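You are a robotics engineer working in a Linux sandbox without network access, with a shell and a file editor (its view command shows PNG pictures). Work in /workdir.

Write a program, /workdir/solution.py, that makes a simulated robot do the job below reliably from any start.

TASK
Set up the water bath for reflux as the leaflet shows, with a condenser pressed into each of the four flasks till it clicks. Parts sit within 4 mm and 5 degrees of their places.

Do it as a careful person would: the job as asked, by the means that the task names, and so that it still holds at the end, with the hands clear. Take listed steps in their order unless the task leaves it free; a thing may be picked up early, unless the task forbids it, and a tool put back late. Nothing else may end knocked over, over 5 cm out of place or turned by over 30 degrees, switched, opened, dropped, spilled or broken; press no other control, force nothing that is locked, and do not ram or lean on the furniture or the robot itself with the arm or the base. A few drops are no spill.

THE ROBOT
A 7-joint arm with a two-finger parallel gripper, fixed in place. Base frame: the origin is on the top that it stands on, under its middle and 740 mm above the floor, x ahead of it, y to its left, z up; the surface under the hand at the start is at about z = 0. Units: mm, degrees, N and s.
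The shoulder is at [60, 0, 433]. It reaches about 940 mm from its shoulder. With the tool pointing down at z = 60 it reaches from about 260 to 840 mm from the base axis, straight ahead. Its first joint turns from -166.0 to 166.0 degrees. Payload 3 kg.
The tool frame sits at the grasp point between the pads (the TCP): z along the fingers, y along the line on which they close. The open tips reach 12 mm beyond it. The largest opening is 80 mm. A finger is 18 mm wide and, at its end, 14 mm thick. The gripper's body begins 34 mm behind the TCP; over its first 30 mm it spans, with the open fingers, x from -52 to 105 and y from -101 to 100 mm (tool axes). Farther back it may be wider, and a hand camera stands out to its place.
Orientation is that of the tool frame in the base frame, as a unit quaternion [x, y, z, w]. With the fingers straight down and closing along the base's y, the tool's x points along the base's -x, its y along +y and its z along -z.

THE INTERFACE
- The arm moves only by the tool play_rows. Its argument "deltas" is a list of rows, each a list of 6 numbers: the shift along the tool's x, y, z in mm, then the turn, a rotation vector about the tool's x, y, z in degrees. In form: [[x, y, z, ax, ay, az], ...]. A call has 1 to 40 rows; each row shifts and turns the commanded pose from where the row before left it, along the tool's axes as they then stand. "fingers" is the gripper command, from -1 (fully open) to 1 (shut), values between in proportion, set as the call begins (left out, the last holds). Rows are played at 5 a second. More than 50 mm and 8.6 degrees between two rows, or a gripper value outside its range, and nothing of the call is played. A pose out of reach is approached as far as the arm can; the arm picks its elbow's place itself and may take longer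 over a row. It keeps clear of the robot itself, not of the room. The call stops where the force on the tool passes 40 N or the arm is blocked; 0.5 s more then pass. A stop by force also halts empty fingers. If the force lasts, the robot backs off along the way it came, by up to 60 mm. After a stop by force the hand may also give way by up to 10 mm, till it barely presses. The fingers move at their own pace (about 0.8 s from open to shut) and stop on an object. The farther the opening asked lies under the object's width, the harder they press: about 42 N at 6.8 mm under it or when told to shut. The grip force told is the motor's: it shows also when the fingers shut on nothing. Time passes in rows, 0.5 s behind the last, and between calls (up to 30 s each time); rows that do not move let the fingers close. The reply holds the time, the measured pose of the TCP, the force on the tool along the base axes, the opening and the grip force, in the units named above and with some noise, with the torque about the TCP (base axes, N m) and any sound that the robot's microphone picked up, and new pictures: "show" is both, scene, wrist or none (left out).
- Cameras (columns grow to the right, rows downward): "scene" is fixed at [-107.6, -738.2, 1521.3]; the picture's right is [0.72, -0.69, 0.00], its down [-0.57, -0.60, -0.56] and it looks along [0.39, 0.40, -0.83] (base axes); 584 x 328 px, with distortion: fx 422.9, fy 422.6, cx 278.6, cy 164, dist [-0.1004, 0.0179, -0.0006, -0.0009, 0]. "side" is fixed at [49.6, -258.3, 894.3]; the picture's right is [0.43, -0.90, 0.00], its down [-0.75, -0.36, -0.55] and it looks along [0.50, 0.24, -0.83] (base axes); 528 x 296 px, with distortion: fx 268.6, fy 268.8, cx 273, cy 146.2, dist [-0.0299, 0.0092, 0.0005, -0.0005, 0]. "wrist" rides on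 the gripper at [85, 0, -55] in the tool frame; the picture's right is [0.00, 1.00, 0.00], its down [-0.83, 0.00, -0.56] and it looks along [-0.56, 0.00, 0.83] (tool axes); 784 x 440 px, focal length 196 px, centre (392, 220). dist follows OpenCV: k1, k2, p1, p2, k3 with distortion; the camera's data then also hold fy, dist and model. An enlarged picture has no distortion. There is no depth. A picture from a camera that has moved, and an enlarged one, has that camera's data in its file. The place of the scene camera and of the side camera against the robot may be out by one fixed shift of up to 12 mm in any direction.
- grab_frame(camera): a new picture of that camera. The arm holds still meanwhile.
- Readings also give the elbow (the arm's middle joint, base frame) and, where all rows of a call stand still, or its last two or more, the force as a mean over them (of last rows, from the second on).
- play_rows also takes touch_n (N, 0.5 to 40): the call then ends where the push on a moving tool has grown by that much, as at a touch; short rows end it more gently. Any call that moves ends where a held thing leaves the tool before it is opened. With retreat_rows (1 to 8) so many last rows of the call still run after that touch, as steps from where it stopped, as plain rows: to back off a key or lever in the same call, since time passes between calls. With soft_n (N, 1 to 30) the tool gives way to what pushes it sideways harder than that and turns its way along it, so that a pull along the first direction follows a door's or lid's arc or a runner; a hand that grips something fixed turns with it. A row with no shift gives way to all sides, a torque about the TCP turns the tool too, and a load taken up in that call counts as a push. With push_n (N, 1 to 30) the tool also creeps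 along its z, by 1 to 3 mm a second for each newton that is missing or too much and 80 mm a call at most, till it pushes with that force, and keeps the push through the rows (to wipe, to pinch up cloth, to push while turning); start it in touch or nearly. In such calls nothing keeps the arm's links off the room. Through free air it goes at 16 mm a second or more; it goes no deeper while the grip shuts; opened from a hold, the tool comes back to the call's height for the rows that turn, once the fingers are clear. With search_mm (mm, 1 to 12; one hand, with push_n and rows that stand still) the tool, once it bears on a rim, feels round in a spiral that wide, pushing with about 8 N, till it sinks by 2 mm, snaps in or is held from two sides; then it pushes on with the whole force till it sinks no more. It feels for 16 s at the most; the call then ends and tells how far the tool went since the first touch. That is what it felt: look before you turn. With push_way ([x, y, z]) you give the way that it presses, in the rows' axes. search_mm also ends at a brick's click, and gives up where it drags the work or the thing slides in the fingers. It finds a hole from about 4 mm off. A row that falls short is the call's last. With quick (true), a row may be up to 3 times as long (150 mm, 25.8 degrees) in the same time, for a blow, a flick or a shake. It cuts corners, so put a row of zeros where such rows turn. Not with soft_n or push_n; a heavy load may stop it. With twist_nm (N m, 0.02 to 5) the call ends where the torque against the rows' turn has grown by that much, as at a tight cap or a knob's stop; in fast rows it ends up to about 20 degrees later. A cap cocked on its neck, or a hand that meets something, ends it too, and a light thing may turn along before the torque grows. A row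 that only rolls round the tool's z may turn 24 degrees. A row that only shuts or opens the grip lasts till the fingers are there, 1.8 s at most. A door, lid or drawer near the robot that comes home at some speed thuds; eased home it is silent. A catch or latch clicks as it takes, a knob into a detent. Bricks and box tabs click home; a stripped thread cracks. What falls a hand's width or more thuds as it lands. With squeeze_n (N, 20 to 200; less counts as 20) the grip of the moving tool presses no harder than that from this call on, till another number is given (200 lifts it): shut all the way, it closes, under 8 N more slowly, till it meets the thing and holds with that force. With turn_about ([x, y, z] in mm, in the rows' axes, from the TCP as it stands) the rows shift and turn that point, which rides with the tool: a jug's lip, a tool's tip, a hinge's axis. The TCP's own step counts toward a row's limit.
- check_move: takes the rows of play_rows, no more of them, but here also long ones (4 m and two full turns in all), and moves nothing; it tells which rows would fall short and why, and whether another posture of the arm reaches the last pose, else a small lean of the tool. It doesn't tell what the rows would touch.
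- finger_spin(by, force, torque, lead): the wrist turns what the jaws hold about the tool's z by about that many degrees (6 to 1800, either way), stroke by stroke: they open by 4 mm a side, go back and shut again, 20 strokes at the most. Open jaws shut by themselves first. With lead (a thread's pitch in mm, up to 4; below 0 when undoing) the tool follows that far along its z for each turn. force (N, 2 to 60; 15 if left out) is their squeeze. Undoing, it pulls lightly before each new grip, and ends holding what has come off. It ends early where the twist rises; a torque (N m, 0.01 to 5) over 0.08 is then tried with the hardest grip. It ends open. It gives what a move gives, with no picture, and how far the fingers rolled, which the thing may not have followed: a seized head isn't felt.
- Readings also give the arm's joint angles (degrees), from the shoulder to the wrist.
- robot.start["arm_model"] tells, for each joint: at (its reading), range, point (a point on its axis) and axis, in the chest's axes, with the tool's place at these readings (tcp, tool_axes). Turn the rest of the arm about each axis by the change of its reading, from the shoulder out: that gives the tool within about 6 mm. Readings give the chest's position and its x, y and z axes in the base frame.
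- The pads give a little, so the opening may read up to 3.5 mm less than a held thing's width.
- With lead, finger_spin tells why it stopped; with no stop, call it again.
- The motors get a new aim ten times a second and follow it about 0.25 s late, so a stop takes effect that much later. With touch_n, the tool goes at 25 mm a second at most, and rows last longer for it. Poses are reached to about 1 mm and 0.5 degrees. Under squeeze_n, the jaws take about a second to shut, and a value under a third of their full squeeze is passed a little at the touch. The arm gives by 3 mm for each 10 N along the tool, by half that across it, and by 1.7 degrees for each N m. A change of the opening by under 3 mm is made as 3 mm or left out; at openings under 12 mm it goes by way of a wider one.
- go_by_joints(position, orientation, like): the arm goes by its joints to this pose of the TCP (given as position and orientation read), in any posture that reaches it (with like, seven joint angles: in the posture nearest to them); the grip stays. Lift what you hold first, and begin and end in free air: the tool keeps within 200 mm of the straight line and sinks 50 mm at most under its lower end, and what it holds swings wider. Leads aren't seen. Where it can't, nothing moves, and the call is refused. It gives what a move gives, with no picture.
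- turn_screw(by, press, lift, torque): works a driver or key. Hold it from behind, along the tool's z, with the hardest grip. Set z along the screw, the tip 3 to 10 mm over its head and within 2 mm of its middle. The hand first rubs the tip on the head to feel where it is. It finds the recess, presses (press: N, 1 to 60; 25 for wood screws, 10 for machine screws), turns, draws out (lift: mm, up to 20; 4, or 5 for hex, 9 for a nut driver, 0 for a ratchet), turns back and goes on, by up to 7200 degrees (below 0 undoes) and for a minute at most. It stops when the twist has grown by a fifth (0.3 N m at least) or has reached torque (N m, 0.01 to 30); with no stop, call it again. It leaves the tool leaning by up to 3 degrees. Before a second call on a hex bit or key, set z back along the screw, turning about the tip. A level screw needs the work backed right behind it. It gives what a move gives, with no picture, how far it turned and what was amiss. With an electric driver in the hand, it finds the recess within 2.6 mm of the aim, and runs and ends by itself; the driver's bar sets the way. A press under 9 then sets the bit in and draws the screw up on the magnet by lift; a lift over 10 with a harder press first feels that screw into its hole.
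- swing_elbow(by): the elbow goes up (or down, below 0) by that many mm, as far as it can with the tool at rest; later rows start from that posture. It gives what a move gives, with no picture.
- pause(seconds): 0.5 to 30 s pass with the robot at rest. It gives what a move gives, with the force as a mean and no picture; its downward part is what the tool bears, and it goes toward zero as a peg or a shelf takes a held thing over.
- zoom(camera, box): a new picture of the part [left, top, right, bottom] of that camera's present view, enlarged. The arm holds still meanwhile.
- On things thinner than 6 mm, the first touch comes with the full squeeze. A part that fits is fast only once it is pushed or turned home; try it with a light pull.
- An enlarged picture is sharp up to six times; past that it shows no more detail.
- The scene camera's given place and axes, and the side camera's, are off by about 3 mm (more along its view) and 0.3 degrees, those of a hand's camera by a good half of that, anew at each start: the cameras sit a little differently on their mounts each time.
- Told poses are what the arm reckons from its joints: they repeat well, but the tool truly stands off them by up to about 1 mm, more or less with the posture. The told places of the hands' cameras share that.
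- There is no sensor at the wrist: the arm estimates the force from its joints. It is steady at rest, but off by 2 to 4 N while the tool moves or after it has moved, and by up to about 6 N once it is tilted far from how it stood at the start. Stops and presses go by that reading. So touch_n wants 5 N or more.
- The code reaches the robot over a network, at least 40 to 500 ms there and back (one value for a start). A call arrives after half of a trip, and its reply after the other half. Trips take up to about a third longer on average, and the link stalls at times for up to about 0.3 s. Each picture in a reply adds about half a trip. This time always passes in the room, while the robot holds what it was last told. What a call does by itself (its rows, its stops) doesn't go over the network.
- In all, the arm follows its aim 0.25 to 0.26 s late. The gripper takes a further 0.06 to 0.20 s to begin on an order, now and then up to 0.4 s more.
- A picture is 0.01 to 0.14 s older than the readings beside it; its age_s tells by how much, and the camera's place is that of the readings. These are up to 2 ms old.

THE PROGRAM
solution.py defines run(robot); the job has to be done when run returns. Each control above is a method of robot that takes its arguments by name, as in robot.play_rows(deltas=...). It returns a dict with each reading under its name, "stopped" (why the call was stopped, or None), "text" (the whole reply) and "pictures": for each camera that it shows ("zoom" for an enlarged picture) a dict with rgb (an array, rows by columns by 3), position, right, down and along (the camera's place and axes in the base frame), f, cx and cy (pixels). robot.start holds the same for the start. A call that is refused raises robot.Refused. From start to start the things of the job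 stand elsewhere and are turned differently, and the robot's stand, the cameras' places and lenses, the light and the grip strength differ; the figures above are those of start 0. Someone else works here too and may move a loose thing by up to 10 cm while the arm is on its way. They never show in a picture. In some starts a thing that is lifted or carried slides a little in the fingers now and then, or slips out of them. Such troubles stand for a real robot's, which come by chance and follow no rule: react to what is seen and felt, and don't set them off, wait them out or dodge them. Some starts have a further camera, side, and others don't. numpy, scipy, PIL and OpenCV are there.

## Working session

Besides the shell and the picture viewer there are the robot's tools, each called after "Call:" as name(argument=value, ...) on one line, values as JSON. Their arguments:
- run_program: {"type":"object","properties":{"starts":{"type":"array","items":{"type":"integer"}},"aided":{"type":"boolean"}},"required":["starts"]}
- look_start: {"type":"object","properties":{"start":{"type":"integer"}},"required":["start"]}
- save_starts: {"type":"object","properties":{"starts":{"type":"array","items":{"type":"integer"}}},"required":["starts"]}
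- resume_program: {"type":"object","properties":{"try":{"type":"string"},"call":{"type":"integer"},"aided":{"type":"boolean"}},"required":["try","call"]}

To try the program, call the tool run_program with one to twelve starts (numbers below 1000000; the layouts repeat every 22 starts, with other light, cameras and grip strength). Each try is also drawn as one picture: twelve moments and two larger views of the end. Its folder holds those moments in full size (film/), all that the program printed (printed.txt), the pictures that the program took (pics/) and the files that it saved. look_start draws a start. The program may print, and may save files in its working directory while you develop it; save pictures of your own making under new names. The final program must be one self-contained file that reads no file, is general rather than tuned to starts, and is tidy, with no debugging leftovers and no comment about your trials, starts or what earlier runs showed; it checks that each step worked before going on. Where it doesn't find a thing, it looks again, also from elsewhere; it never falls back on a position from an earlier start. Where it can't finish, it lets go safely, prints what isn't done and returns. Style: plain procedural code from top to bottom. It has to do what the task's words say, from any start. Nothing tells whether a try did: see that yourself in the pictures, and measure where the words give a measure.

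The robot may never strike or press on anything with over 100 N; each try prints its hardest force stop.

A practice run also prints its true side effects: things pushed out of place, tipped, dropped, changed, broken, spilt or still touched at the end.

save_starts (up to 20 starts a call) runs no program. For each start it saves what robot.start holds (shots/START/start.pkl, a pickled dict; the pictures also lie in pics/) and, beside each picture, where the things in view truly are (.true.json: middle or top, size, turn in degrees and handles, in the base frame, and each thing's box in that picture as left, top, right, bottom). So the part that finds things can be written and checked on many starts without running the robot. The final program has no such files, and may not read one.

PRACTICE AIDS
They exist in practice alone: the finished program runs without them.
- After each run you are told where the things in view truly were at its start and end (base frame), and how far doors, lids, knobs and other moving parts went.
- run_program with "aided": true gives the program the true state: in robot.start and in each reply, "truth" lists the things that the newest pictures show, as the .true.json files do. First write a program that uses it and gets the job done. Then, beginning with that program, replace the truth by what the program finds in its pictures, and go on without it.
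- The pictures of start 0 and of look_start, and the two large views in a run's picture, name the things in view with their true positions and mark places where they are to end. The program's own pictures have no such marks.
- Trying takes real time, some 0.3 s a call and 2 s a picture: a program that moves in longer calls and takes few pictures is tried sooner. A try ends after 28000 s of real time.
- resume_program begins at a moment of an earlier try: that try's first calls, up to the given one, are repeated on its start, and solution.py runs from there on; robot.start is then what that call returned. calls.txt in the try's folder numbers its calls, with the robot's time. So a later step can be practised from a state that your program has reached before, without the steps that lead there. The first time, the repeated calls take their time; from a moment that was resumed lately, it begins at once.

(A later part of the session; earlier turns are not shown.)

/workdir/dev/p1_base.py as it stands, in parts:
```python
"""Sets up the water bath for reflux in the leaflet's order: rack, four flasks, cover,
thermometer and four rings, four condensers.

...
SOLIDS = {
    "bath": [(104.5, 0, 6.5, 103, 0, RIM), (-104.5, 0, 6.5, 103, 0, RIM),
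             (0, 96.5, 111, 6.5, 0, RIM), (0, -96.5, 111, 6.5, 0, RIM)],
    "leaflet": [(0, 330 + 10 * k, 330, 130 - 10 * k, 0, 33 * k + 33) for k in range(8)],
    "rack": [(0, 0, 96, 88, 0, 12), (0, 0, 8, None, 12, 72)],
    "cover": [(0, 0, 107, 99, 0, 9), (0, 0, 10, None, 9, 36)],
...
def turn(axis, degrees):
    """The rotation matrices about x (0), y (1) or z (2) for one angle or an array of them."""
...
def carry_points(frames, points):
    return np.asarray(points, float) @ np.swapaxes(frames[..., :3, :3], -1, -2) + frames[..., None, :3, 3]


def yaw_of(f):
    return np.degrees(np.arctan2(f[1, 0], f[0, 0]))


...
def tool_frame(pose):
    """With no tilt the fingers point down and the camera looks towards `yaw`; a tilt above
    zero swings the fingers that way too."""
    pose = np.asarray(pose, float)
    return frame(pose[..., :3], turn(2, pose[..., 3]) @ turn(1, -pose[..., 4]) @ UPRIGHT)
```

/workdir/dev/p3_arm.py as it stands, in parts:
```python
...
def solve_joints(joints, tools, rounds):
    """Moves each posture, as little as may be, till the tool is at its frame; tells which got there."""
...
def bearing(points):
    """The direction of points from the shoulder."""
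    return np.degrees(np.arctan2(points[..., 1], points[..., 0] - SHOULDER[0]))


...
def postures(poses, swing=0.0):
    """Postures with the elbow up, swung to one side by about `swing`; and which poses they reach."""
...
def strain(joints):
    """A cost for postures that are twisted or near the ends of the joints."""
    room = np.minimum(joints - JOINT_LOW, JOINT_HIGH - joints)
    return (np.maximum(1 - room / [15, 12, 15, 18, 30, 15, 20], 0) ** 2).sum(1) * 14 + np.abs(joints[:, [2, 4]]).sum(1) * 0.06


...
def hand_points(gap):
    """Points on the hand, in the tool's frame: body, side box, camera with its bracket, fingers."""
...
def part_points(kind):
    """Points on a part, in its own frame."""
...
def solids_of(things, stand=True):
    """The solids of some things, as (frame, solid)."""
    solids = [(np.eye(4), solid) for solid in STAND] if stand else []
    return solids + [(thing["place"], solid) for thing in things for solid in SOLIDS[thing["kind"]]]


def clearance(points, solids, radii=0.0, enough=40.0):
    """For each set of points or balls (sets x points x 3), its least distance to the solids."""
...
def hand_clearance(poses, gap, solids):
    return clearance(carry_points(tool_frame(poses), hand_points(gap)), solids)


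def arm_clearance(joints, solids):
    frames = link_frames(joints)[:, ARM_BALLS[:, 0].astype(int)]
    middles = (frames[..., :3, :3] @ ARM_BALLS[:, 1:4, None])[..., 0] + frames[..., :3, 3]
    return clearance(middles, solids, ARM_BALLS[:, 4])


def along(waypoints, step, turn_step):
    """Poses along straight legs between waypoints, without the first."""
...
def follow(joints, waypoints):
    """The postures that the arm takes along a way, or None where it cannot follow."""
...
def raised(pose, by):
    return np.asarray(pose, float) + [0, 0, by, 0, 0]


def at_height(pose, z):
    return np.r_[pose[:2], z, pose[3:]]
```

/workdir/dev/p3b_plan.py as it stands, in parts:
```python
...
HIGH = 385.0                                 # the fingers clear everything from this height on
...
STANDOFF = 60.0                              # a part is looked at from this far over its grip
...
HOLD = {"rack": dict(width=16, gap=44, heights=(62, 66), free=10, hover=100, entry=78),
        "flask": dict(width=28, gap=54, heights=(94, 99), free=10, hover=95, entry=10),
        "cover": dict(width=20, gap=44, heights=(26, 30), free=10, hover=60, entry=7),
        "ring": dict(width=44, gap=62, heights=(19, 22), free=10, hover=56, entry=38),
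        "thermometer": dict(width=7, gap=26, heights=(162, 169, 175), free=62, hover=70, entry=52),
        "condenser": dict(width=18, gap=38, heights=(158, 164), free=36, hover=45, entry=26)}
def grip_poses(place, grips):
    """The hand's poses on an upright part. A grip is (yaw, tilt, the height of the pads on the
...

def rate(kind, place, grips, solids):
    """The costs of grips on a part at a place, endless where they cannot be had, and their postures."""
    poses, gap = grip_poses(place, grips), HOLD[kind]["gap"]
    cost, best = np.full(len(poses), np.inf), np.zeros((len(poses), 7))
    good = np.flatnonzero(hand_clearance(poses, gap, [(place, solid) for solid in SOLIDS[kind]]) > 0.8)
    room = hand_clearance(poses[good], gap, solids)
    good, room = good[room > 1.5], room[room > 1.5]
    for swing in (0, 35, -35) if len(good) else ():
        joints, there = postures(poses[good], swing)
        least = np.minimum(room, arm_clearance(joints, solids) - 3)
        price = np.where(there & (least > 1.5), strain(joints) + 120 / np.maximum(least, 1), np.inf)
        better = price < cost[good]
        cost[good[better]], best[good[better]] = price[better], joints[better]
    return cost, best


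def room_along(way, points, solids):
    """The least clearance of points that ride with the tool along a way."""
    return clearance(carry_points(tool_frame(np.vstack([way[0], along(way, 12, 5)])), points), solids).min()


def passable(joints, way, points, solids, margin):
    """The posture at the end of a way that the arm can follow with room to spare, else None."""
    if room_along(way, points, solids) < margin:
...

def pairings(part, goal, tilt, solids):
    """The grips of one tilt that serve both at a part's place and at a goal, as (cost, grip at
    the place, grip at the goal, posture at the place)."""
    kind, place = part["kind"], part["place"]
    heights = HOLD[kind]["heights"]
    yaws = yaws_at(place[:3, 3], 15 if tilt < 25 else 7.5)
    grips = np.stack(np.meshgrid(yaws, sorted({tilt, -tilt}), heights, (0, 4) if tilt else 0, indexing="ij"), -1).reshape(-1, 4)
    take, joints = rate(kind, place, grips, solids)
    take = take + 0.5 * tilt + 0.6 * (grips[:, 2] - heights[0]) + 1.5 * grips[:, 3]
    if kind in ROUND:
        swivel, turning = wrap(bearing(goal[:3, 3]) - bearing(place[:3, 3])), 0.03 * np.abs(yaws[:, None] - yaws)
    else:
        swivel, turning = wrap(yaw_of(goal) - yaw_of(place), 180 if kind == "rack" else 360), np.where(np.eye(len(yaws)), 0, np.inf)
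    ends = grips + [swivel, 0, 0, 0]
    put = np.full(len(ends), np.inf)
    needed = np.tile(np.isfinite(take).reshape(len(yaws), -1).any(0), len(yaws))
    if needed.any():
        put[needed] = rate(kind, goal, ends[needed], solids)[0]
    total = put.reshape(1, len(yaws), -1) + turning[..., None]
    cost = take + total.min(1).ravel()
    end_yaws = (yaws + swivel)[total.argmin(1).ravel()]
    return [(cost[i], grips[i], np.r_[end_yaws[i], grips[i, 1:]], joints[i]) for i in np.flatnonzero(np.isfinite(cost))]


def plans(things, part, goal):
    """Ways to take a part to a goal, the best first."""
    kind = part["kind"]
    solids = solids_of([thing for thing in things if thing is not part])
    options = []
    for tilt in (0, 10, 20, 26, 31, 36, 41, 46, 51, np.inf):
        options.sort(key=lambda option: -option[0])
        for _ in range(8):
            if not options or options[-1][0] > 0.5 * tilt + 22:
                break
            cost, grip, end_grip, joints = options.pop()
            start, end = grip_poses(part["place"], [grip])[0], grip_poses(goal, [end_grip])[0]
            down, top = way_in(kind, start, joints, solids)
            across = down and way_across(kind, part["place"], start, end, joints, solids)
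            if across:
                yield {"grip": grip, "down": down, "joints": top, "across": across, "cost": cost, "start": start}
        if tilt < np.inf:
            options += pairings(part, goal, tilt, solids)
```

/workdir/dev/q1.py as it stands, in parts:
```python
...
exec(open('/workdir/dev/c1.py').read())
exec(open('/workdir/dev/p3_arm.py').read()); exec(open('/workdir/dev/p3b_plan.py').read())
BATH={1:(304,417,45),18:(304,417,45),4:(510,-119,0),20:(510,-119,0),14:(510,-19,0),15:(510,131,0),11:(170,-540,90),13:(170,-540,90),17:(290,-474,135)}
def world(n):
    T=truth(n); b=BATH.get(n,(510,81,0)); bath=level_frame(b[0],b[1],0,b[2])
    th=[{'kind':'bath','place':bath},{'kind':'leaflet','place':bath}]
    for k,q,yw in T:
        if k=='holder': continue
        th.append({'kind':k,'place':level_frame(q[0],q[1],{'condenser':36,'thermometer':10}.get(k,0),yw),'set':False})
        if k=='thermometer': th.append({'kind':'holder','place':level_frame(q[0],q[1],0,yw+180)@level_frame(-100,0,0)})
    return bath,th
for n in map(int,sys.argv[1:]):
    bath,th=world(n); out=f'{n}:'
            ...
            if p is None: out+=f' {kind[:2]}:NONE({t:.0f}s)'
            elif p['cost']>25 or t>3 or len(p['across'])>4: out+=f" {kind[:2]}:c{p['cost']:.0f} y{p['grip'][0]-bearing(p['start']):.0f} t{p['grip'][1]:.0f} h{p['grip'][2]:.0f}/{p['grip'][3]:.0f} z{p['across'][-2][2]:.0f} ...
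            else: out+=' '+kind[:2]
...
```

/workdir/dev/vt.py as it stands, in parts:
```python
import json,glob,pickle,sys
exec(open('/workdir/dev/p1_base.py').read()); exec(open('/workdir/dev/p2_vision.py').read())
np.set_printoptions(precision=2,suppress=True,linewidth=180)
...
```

```bash
cd /workdir; python3 - <<'EOF'
s=open('dev/p1_base.py').read()
s=s.replace('[(0, 330 + 10 * k, 330, 130 - 10 * k, 0, 33 * k + 33) for k in range(8)]','[(0, 335 + 8 * k, 330, 100 - 8 * k, 0, 33 * k + 33) for k in range(8)]')
open('dev/p1_base.py','w').write(s)
s=open('dev/p3b_plan.py').read()
a=s.index('def room_along'); b=s.index('def pairings')
s=s[:a]+'''def room_at(poses, points, solids):
    """The clearance of points that ride with the tool, for each pose."""
    return clearance(carry_points(tool_frame(poses), points), solids)


def passable(joints, way, points, solids, margin):
    """Whether the arm can follow a way with room to spare."""
    if room_at(along(way, 12, 5), points, solids).min() < margin:
        return False
    taken = follow(joints, way)
    return taken is not None and arm_clearance(taken, solids).min() > min(margin, arm_clearance(taken[:1], solids)[0] - 2)


def climb(pose, joints, points, solids):
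    """Ever higher ways from a pose, each with its last posture: straight up, or aside where that is barred."""
    steps = np.array([(0, 0, 1)] + [(x, y, z) for x in (-1, 0, 1) for y in (-1, 0, 1) for z in (0, 1) if x or y])
    spin = turn(2, bearing(pose))
    room = min(room_at(pose[None], points, solids)[0], arm_clearance(joints[None], solids)[0])
    queue, seen = [(0.0, [pose], joints, np.zeros(3, int), room)], set()
    for _ in range(60):
        if not queue:
            return
        queue.sort(key=lambda entry: -entry[0])
        cost, way, joints, cell, room = queue.pop()
        yield way, joints
        new = np.array([step for step in steps if tuple(cell + step) not in seen and way[-1][2] < 520]).reshape(-1, 3)
        if not len(new):
            continue
        poses = way[-1] + np.c_[20 * new @ spin.T, np.zeros((len(new), 2))]
        solved, there = solve_joints(np.tile(joints, (len(new), 1)), tool_frame(poses), 8)
        rooms = np.min([room_at(poses, points, solids), room_at((poses + way[-1]) / 2, points, solids),
                        arm_clearance(solved, solids)], 0)
        for i in np.flatnonzero(there & (rooms > min(8, room - 1.5)) & (np.abs(solved - joints).max(1) < 20)):
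            seen.add(tuple(cell + new[i]))
            straight = len(way) > 1 and not new[i, :2].any() and np.allclose(way[-1][:2], way[-2][:2])
            queue.append((cost + 0.9 * np.hypot(*new[i, :2]) - new[i, 2] + 4 / max(rooms[i], 4),
                          way[:len(way) - straight] + [poses[i]], solved[i], cell + new[i], max(room, rooms[i])))


def way_in(kind, pose, joints, solids):
    """The open hand's way from on high down to over a grip, and the posture that it starts from."""
    points, over = hand_points(HOLD[kind]["gap"]), raised(pose, STANDOFF)
    if passable(joints, [pose, over], points, solids, min(8, room_at(pose[None], points, solids)[0] - 1.5)):
        for way, top in climb(over, follow(joints, [pose, over])[-1], points, solids):
            if way[-1][2] >= HIGH:
                return way[::-1], top
    return None, None


def way_across(kind, place, start, end, joints, solids):
    """The lowest way on which a part gets from its place to over the hand's pose `end`."""
    hold = HOLD[kind]
    points = np.vstack([hand_points(hold["width"]), carry_points(np.linalg.inv(tool_frame(start)) @ place, part_points(kind))])
    clear, over = raised(start, hold["free"]), raised(end, hold["hover"])
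    taken = follow(joints, [start, clear])
    for way, top in climb(clear, taken[-1], points, solids) if taken is not None else ():
        cross = [at_height(over, max(way[-1][2], over[2])), over]
        if passable(top, way[-1:] + cross[:1], points, solids, 12) and room_at(along(cross, 12, 5), points, solids).min() > 5:
            return way + cross
    return None


'''+s[b:]
s=s.replace('heights=(94, 99)','heights=(93, 97)').replace('heights=(19, 22)','heights=(20, 23)')
s=s.replace('take = take + 0.5 * tilt + 0.6 * (grips[:, 2] - heights[0]) + 1.5 * grips[:, 3]','take += 0.5 * tilt + 9 * np.searchsorted(heights, grips[:, 2]) + 1.5 * grips[:, 3]')
open('dev/p3b_plan.py','w').write(s)
s=open('dev/q1.py').read()
s=s.replace("for n in map(int,sys.argv[1:]):","for n in map(int,sys.argv[1:]) if 'q1' in sys.argv[0] else ():").replace("p['cost']>25 or t>3 or len(p['across'])>4","abs(p['grip'][1])>0 or t>4 or len(p['across'])>4")
open('dev/q1.py','w').write(s)
EOF
cat > dev/q2.py <<'EOF'
exec(open('/workdir/dev/q1.py').read())
for n in map(int,sys.argv[1:]):
    bath,th=world(n)
    th=[t for t in th if t['kind'] in ('bath','leaflet','holder','condenser','thermometer')]
    part=[t for t in th if t['kind']=='thermometer'][0]; solids=solids_of([t for t in th if t is not part])
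    rng=np.random.default_rng(0); N=6000; b=bearing(part['place'][:3,3])
    G=np.c_[b+rng.uniform(-105,200,N),rng.uniform(-55,55,N),rng.uniform(160,177,N),rng.uniform(0,5,N)]
    for it in range(2):
        P=grip_poses(part['place'],G); best=np.full(len(G),-99.); J=np.zeros((len(G),7))
        for sw in (0,35,-35,70,-70):
            j,t=postures(P,sw); a=np.where(t,arm_clearance(j,solids),-99); J[a>best]=j[a>best]; best=np.maximum(best,a)
        ok=np.flatnonzero(best>0); h=hand_clearance(P[ok],26,solids); own=hand_clearance(P[ok],26,[(part['place'],s) for s in SOLIDS['thermometer']])
        m=np.minimum(np.minimum(h,best[ok]),own*10); o=np.argsort(-m)
        if it==0: G=np.repeat(G[ok[o[:30]]],60,0)+rng.normal(size=(1800,4))*[5,3,2,1]; G[:,2]=G[:,2].clip(160,177); G[:,3]=G[:,3].clip(0,5)
    print(n,part['place'][:2,3],round(yaw_of(part['place'])-b))
    for i in o[[0,5,20,60,150]]: print('  ',(G[ok[i]]-[b,0,0,0]).round(0),h[i].round(1),best[ok[i]].round(1),J[ok[i]].round(0))
EOF
(python3 dev/q2.py 10 15 3 9 > /tmp/a &  python3 dev/q2.py 11 13 20 14 >/tmp/b; wait; cat /tmp/a /tmp/b) 2>&1
```

```text
10 [930. 214.] -177
   [-11.  30. 176.   5.] 2.0 40.0 [16. 82. -6. 31. -2. 38. 15.]
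   [-15.  32. 177.   5.] 1.3 40.0 [18. 79. -8. 37. -4. 33. 22.]
   [-18.  35. 177.   0.] -0.0 40.0 [ 18.  83. -11.  31.  -5.  34.  28.]
   [-21.  35. 177.   3.] -1.5 40.0 [ 20.  80. -13.  37.  -7.  32.  33.]
   [-23.  38. 177.   0.] -2.9 40.0 [ 21.  80. -16.  38.  -8.  29.  39.]
15 [937. 182.] 155
   [ -8.  30. 177.   5.] 2.0 40.0 [14. 81. -4. 33. -2. 37. 11.]
   [ -8.  30. 174.   4.] 0.9 40.0 [14. 82. -5. 31. -1. 38. 11.]
   [  3.  33. 176.   0.] -0.1 40.0 [11. 80.  2. 35.  1. 32. -5.]
   [180. -34. 176.   2.] -1.4 40.0 [  12.   77.    0.   41.    0.   27. -180.]
   [  7.  36. 176.   0.] -2.5 40.0 [  9.  77.   5.  43.   2.  24. -12.]
3 [932. 166.] 166
   [  4.  27. 177.   3.] 5.2 40.0 [10. 79.  2. 34.  1. 40. -6.]
   [  3.  25. 177.   5.] 4.1 40.0 [10. 81.  2. 31.  0. 43. -4.]
   [  5.  30. 176.   4.] 2.6 40.0 [ 9. 75.  3. 44.  1. 31. -8.]
   [  3.  29. 174.   3.] 1.2 40.0 [10. 77.  1. 40.  1. 34. -4.]
   [ -0.  28. 176.   5.] -0.1 40.0 [11. 76. -0. 40. -0. 36.  1.]
9 [916. 183.] 165
   [  4.  22. 177.   0.] 9.9 40.0 [11. 80.  1. 31.  1. 47. -5.]
   [  8.  23. 177.   0.] 7.7 40.0 [ 11.  77.   3.  36.   2.  44. -10.]
   [  2.  22. 174.   4.] 6.5 40.0 [12. 77.  1. 37.  0. 44. -2.]
   [  5.  23. 171.   0.] 5.5 40.0 [11. 80.  2. 31.  0. 46. -6.]
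   [  9.  22. 174.   3.] 4.3 40.0 [ 10.  78.   3.  35.   2.  46. -12.]
11 [  58. -192.] 2
   [183.  -5. 177.   2.] 33.4 40.0 [  22.    4. -124.  167. -156.  -11.  -37.]
   [182.  -4. 177.   2.] 32.8 40.0 [  15.    4. -116.  167. -158.  -12.  -34.]
   [175.  -5. 175.   2.] 32.1 40.0 [  14.    8. -122.  171. -137.  -11.  -55.]
   [182.  -6. 172.   2.] 31.2 37.2 [  31.    3. -135.  169. -152.   -8.  -43.]
   [195.  -6. 176.   3.] 30.2 39.5 [  27.    4. -137.  170. -144.  -10.  -70.]
13 [ 104. -184.] -36
   [157.  -3. 175.   0.] 28.0 40.0 [  12.    9. -103.  168. -143.  -13.  -27.]
   [167.  -4. 177.   1.] 27.8 40.0 [  22.    9. -114.  170. -140.  -13.  -42.]
   [167.  -3. 175.   3.] 27.2 40.0 [  14.    8. -104.  168. -144.  -13.  -35.]
   [171.  -6. 177.   1.] 26.5 39.3 [  35.    7. -126.  170. -145.  -11.  -39.]
   [163.  -3. 169.   1.] 25.5 40.0 [   6.    7.  -96.  168. -144.  -11.  -31.]
20 [920. -13.] -176
   [-17.  17. 177.   0.] 12.7 40.0 [ 1. 79. -4. 31. -2. 54. 19.]
   [-15.  18. 171.   0.] 10.0 40.0 [ 1. 77. -4. 35. -2. 51. 18.]
   [-19.  19. 174.   1.] 8.7 40.0 [ 2. 74. -5. 40. -3. 48. 23.]
   [-14.  23. 175.   0.] 7.7 40.0 [ 2. 70. -5. 50. -3. 38. 18.]
   [-17.  20. 174.   4.] 6.5 40.0 [ 2. 71. -5. 47. -3. 43. 21.]
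14 [927.  66.] -175
   [-14.  20. 176.   2.] 9.1 40.0 [ 7. 79. -5. 31. -1. 50. 16.]
   [-14.  20. 176.   3.] 8.1 40.0 [ 7. 77. -4. 35. -2. 48. 17.]
   [-13.  20. 177.   5.] 7.0 40.0 [ 6. 76. -3. 37. -2. 48. 16.]
   [-11.  22. 177.   4.] 6.0 40.0 [ 7. 73. -4. 44. -2. 42. 15.]
   [-11.  24. 173.   2.] 4.3 40.0 [ 7. 72. -4. 46. -3. 38. 15.]
```

```bash
cd /workdir; python3 - <<'EOF'
s=open('dev/p3b_plan.py').read()
a=s.index('def rate'); b=s.index('def room_at')
s=s[:a]+'''def rate(kind, place, grips, solids):
    """The costs of grips on a part at a place, endless where they cannot be had, and their postures."""
    poses, gap = grip_poses(place, grips), HOLD[kind]["gap"]
    cost, best, room = np.full(len(poses), np.inf), np.zeros((len(poses), 7)), np.full(len(poses), np.nan)
    for swing in (0, 35, -35):
        left = np.flatnonzero(~(room < 0.5))
        if not len(left):
            break
        joints, there = postures(poses[left], swing)
        left, joints = left[there], joints[there]
        new = left[np.isnan(room[left])]
        if len(new):
            own = hand_clearance(poses[new], gap, [(place, solid) for solid in SOLIDS[kind]])
            room[new] = hand_clearance(poses[new], gap, solids) * (own > 0.8)
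        if len(left):
            least = np.minimum(room[left], arm_clearance(joints, solids) - 3)
            price = np.where(least >= 0.5, strain(joints) + 160 / (np.abs(least) + 3), np.inf)
            better = price < cost[left]
            cost[left[better]], best[left[better]] = price[better], joints[better]
    return cost, best


'''+s[b:]
s=s.replace('heights=(162, 169, 175)','heights=(162, 169, 176)').replace('(0, 4) if tilt else 0','(0, 5) if tilt > 15 else 0').replace('15 if tilt < 25 else 7.5','15 if tilt < 15 else 6')
s=s.replace('(0, 10, 20, 26, 31, 36, 41, 46, 51, np.inf)','(0, 7, 14, 19, 23, 27, 30, 33, 37, 41, 46, 51, np.inf)').replace('+ 1.5 * grips[:, 3]','+ grips[:, 3]').replace('9 * np.searchsorted','6 * np.searchsorted').replace('0.5 * tilt + 22','0.5 * tilt + 32')
open('dev/p3b_plan.py','w').write(s)
EOF
(time python3 dev/q1.py 0 10 11 13 15 >/tmp/a &  python3 dev/q1.py 18 17 6 1 >/tmp/b; wait; cat /tmp/a /tmp/b) 2>&1
```

```text
real	2m18.836s
user	2m16.840s
sys	0m1.341s
0: ra:c23 y0 t-7 h62/0 z195AD(2s) fl fl fl:c34 y9 t19 h93/5 z266(2s) fl:c46 y27 t27 h93/5 z266(3s) co:c36 y15 t-14 h26/0 z187AD(4s) ri ri ri ri th:c31 y0 t14 h162/0 z397(1s) co co co co:c9 y45 t0 h158/0 z473A(1s)
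10: ra:c15 y-90 t0 h62/0 z195AD(2s) fl fl fl:c46 y183 t-30 h93/0 z266(3s) fl:c45 y3 t33 h93/5 z266(2s) co:c39 y-90 t-14 h26/0 z187AD(5s) ri ri ri:c42 y105 t7 h20/0 z181(2s) ri th:NONE(3s) co co co:c9 y0 t0 h158/0 z473AD(1s) co:c20 y0 t14 h158/0 z473A(1s)
11: ra:c23 y180 t-14 h62/0 z195(1s) fl fl fl:c27 y-105 t-7 h93/0 z220AD(1s) fl:c36 y177 t27 h93/0 z220(5s) co:c36 y-15 t19 h26/0 z187(2s) ri ri:c49 y-105 t7 h20/0 z181(9s) ri ri:c53 y-99 t19 h23/0 z184(11s) th:c65 y165 t23 h169/0 z404(12s) co co co:c26 y0 t-7 h158/0 z319(1s) co:c35 y3 t-19 h158/0 z319(6s)
13: ra:c21 y180 t-14 h62/0 z195(1s) fl fl fl:c23 y-105 t0 h93/0 z220AD(1s) fl:c40 y3 t-30 h93/0 z220AD(6s) co:c33 y171 t-19 h26/0 z187(2s) ri ri ri ri th:c54 y62 t-46 h162/0 z396(14s) co co co co:c41 y0 t-14 h158/0 z319(4s)
15: ra:c23 y15 t-7 h62/0 z195AD(3s) fl fl fl:c32 y0 t14 h93/0 z266(1s) fl:c44 y3 t27 h93/5 z266(1s) co:c40 y90 t-14 h26/0 z187AD(3s) ri ri ri ri th:c86 y-9 t30 h176/5 z411(3s) co co co:c12 y-30 t0 h158/0 z473AD(1s) co:c22 y0 t14 h158/0 z473AD(1s)
18: ra:c17 y150 t0 h62/0 z195AD(2s) fl fl fl:c44 y15 t27 h93/5 z266(3s) fl:c50 y3 t41 h93/5 z265(3s) co:c32 y180 t14 h26/0 z187AD(6s) ri ri ri ri th:c38 y-3 t19 h169/0 z404AD(1s) co co co co:c12 y30 t7 h158/0 z473A(1s)
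17: ra:c25 y180 t-14 h62/0 z195(1s) fl fl:c21 y-30 t0 h93/0 z226AD(1s) fl:c32 y177 t19 h93/0 z220AD(3s) fl:c36 y-27 t-23 h93/0 z220AD(5s) co ri:c41 y-90 t7 h20/0 z181(1s) ri ri ri:c38 y0 t-7 h23/0 z184AD(1s) th co co co co
6: ra:c17 y90 t0 h62/0 z195AD(1s) fl fl fl:c48 y21 t33 h93/0 z266(4s) fl:c47 y3 t33 h93/5 z266(2s) co:c37 y90 t-14 h26/0 z187AD(4s) ri ri ri ri th co co co co
1: ra:NONE(470s) fl fl fl:c42 y3 t23 h93/5 z266(1s) fl:c41 y3 t30 h93/5 z266(2s) co:c34 y180 t14 h26/0 z187AD(4s) ri ri ri ri th:c18 y-15 t7 h162/0 z397AD(0s) co co co co
```

```bash
cd /workdir; python3 - <<'EOF'
s=open('dev/p3b_plan.py').read()
a=s.index('def climb'); b=s.index('def way_in')
s=s[:a]+'''def climb(pose, joints, points, solids):
    """Ever higher ways from a pose, each with its last posture: straight up, or aside where that is barred."""
    around = [np.array((x, y, 0)) for x in (-1, 0, 1) for y in (-1, 0, 1) if x or y]
    steps = around + [2 * step + (0, 0, 2) for step in around + [np.zeros(3, int)]]
    spin = turn(2, bearing(pose))
    room = min(room_at(pose[None], points, solids)[0], arm_clearance(joints[None], solids)[0])
    queue, seen, top = [(0.0, [pose], joints, np.zeros(3, int), room)], set(), -np.inf
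    for _ in range(120):
        if not queue or top > 500:
            return
        queue.sort(key=lambda entry: -entry[0])
        cost, way, joints, cell, room = queue.pop()
        if way[-1][2] > top:
            top = way[-1][2]
            yield way, joints
        new = np.array([step for step in steps if tuple(cell + step) not in seen])
        if not len(new):
            continue
        seen.update(tuple(cell + step) for step in new)
        poses = way[-1] + np.c_[10 * new @ spin.T, np.zeros((len(new), 2))]
        solved, there = solve_joints(np.tile(joints, (len(new), 1)), tool_frame(poses), 8)
        rooms = np.min([room_at(poses, points, solids), room_at((poses + way[-1]) / 2, points, solids),
                        arm_clearance(solved, solids)], 0)
        for i in np.flatnonzero(there & (rooms > min(7, room - 1.5)) & (np.abs(solved - joints).max(1) < 20)):
            straight = len(way) > 1 and np.allclose(np.cross(way[-1][:3] - way[-2][:3], poses[i, :3] - way[-1][:3]), 0)
            queue.append((cost + 0.5 * np.hypot(*new[i, :2]) - new[i, 2] + 4 / max(rooms[i], 4),
                          way[:len(way) - straight] + [poses[i]], solved[i], cell + new[i], max(room, rooms[i])))


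'''+s[b:]
s=s.replace('~(room < 0.5)','~(room < -1.5)').replace('room[new] = hand_clearance(poses[new], gap, solids) * (own > 0.8)','room[new] = np.where(own > 0.8, hand_clearance(poses[new], gap, solids), -np.inf)').replace('np.where(least >= 0.5, strain(joints) + 160 / (np.abs(least) + 3), np.inf)','np.where(least >= -1.5, strain(joints) + 160 / np.maximum(least + 3, 1), np.inf)')
s=s.replace("for _ in range(8):\n            if not options","for _ in range(3 if tilt < np.inf else 10):\n            if not options")
open('dev/p3b_plan.py','w').write(s)
EOF
(time python3 dev/q1.py 1 10 2 3 4 5 7 8  >/tmp/a &  python3 dev/q1.py 9 12 14 16 19 20 21 >/tmp/b; wait; cat /tmp/a /tmp/b) 2>&1 | sed 's/ ri / /g; s/ ri / /g;s/ co co//'
```

```text
real	2m8.148s
user	2m5.614s
sys	0m0.579s
1: ra:c14 y150 t0 h62/0 z195A(1s) fl fl fl:c42 y3 t23 h93/5 z266(1s) fl:c41 y3 t30 h93/5 z266(2s) co:c34 y180 t14 h26/0 z187AD(3s) ri th:c18 y-15 t7 h162/0 z397AD(1s) co co
10: ra:c15 y-90 t0 h62/0 z195AD(1s) fl fl fl:c46 y183 t-30 h93/0 z266(3s) fl:c45 y3 t33 h93/5 z266(2s) co:c39 y-90 t-14 h26/0 z187AD(3s) ri:c42 y105 t7 h20/0 z181(3s) th:c98 y-15 t33 h176/5 z411(3s) co:c9 y0 t0 h158/0 z473AD(0s) co:c20 y0 t14 h158/0 z473A(1s)
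2: ra:c14 y-90 t0 h62/0 z195AD(1s) fl fl fl:c45 y177 t-27 h93/5 z266(1s) fl:c46 y3 t27 h93/5 z266(1s) co:c35 y15 t-14 h26/0 z187AD(2s) ri th:c37 y-15 t19 h169/0 z404AD(1s) co co:c12 y45 t0 h158/0 z393AD(0s)
3: ra:c24 y-15 t-7 h62/0 z195AD(1s) fl fl fl:c26 y15 t14 h93/0 z266(1s) fl:c40 y3 t27 h93/5 z266(2s) co:c39 y15 t-14 h26/0 z187AD(2s) ri th:c65 y3 t30 h176/0 z411(3s) co:c9 y-15 t0 h158/0 z473A(0s) co:c20 y30 t14 h158/0 z473A(1s)
4: ra:c27 y-30 t-7 h62/0 z195AD(5s) fl fl fl:c51 y27 t30 h97/0 z270(3s) fl:c52 y183 t-41 h93/5 z265(3s) co:c21 y150 t0 h26/0 z187AD(1s) ri:c46 y120 t14 h23/0 z184(5s) ri:c38 y180 t-7 h23/0 z184(1s) th:c27 y-15 t14 h162/0 z397AD(1s) co co:c9 y150 t0 h158/0 z473A(0s)
5: ra:c23 y0 t-7 h62/0 z195AD(1s) fl fl fl:c29 y0 t14 h93/0 z266(1s) fl:c37 y3 t23 h93/0 z266(2s) co:c41 y189 t23 h26/0 z187AD(4s) ri:c39 y105 t7 h20/0 z181(1s) th:c19 y0 t7 h162/0 z397(1s) co co:c9 y45 t0 h158/0 z473A(0s)
7: ra:c25 y150 t7 h62/0 z195AD(1s) fl fl fl:c24 y15 t14 h93/0 z266(1s) fl:c39 y9 t27 h93/0 z266(2s) co:c36 y195 t14 h26/0 z187AD(2s) ri th:c28 y15 t14 h162/0 z397AD(1s) co co:c9 y45 t0 h158/0 z473AD(0s)
8: ra:c23 y150 t7 h62/0 z195AD(1s) fl fl fl:c32 y-3 t19 h93/0 z266(2s) fl:c45 y3 t30 h93/5 z266(2s) co:c37 y90 t-14 h26/0 z187AD(6s) ri:c46 y105 t14 h23/0 z184(5s) th:c12 y15 t0 h162/0 z397AD(0s) co co
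9: ra:c22 y0 t-7 h62/0 z195AD(1s) fl fl fl:c39 y3 t19 h93/5 z266(1s) fl:c49 y3 t33 h93/5 z266(2s) co:c41 y15 t-14 h26/0 z187AD(2s) ri:c46 y105 t14 h23/0 z184(5s) th:c50 y3 t27 h176/0 z411(3s) co:c9 y-15 t0 h158/0 z473A(0s) co:c15 y0 t7 h158/0 z473AD(1s)
12: ra:c28 y-45 t-7 h62/0 z195AD(2s) fl fl fl:c42 y3 t19 h93/5 z266(1s) fl:c40 y177 t-23 h93/5 z266(1s) co:c38 y15 t-14 h26/0 z187AD(2s) ri:c50 y99 t23 h23/0 z184(7s) th:c24 y0 t14 h162/0 z397(1s) co co:c9 y45 t0 h158/0 z473A(1s)
14: ra:c28 y-15 t-14 h62/0 z195AD(21s) fl fl fl:c47 y15 t27 h93/5 z266(2s) fl:c53 y177 t-41 h93/5 z265(2s) co:c37 y45 t-14 h26/0 z187AD(2s) ri:c49 y60 t14 h23/0 z184(6s) th:c48 y-15 t23 h176/0 z411A(2s) co:c9 y0 t0 h158/0 z473A(1s) co:c15 y150 t-7 h158/0 z473AD(1s)
16: ra:c22 y0 t-7 h62/0 z195AD(2s) fl fl fl:c43 y3 t23 h93/5 z266(1s) fl:c41 y3 t23 h93/5 z266(1s) co:c42 y3 t-23 h26/0 z187AD(5s) ri th:c17 y0 t7 h162/0 z397AD(1s) co co:c9 y45 t0 h158/0 z473A(0s)
19: ra:c24 y150 t7 h62/0 z195AD(1s) fl fl fl fl:c38 y177 t-23 h93/5 z266(1s) co:c35 y15 t-14 h26/0 z187AD(2s) ri th:c26 y0 t14 h162/0 z397(1s) co co:c9 y45 t0 h158/0 z433A(0s)
20: ra:c33 y-45 t-19 h62/0 z195AD(32s) fl fl fl:c46 y27 t33 h93/0 z266(3s) fl:c46 y-3 t27 h93/5 z266(1s) co:c28 y-30 t-7 h26/0 z187AD(1s) ri th:c41 y-15 t19 h169/0 z404AD(1s) co co:c17 y-30 t0 h158/0 z473AD(1s)
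21: ra:c25 y150 t7 h62/0 z195AD(1s) fl fl fl:c31 y3 t19 h93/0 z266(1s) fl:c42 y-3 t19 h93/5 z266(1s) co:c35 y15 t-14 h26/0 z187AD(2s) ri th:c24 y0 t7 h162/0 z337AD(0s) co co
```

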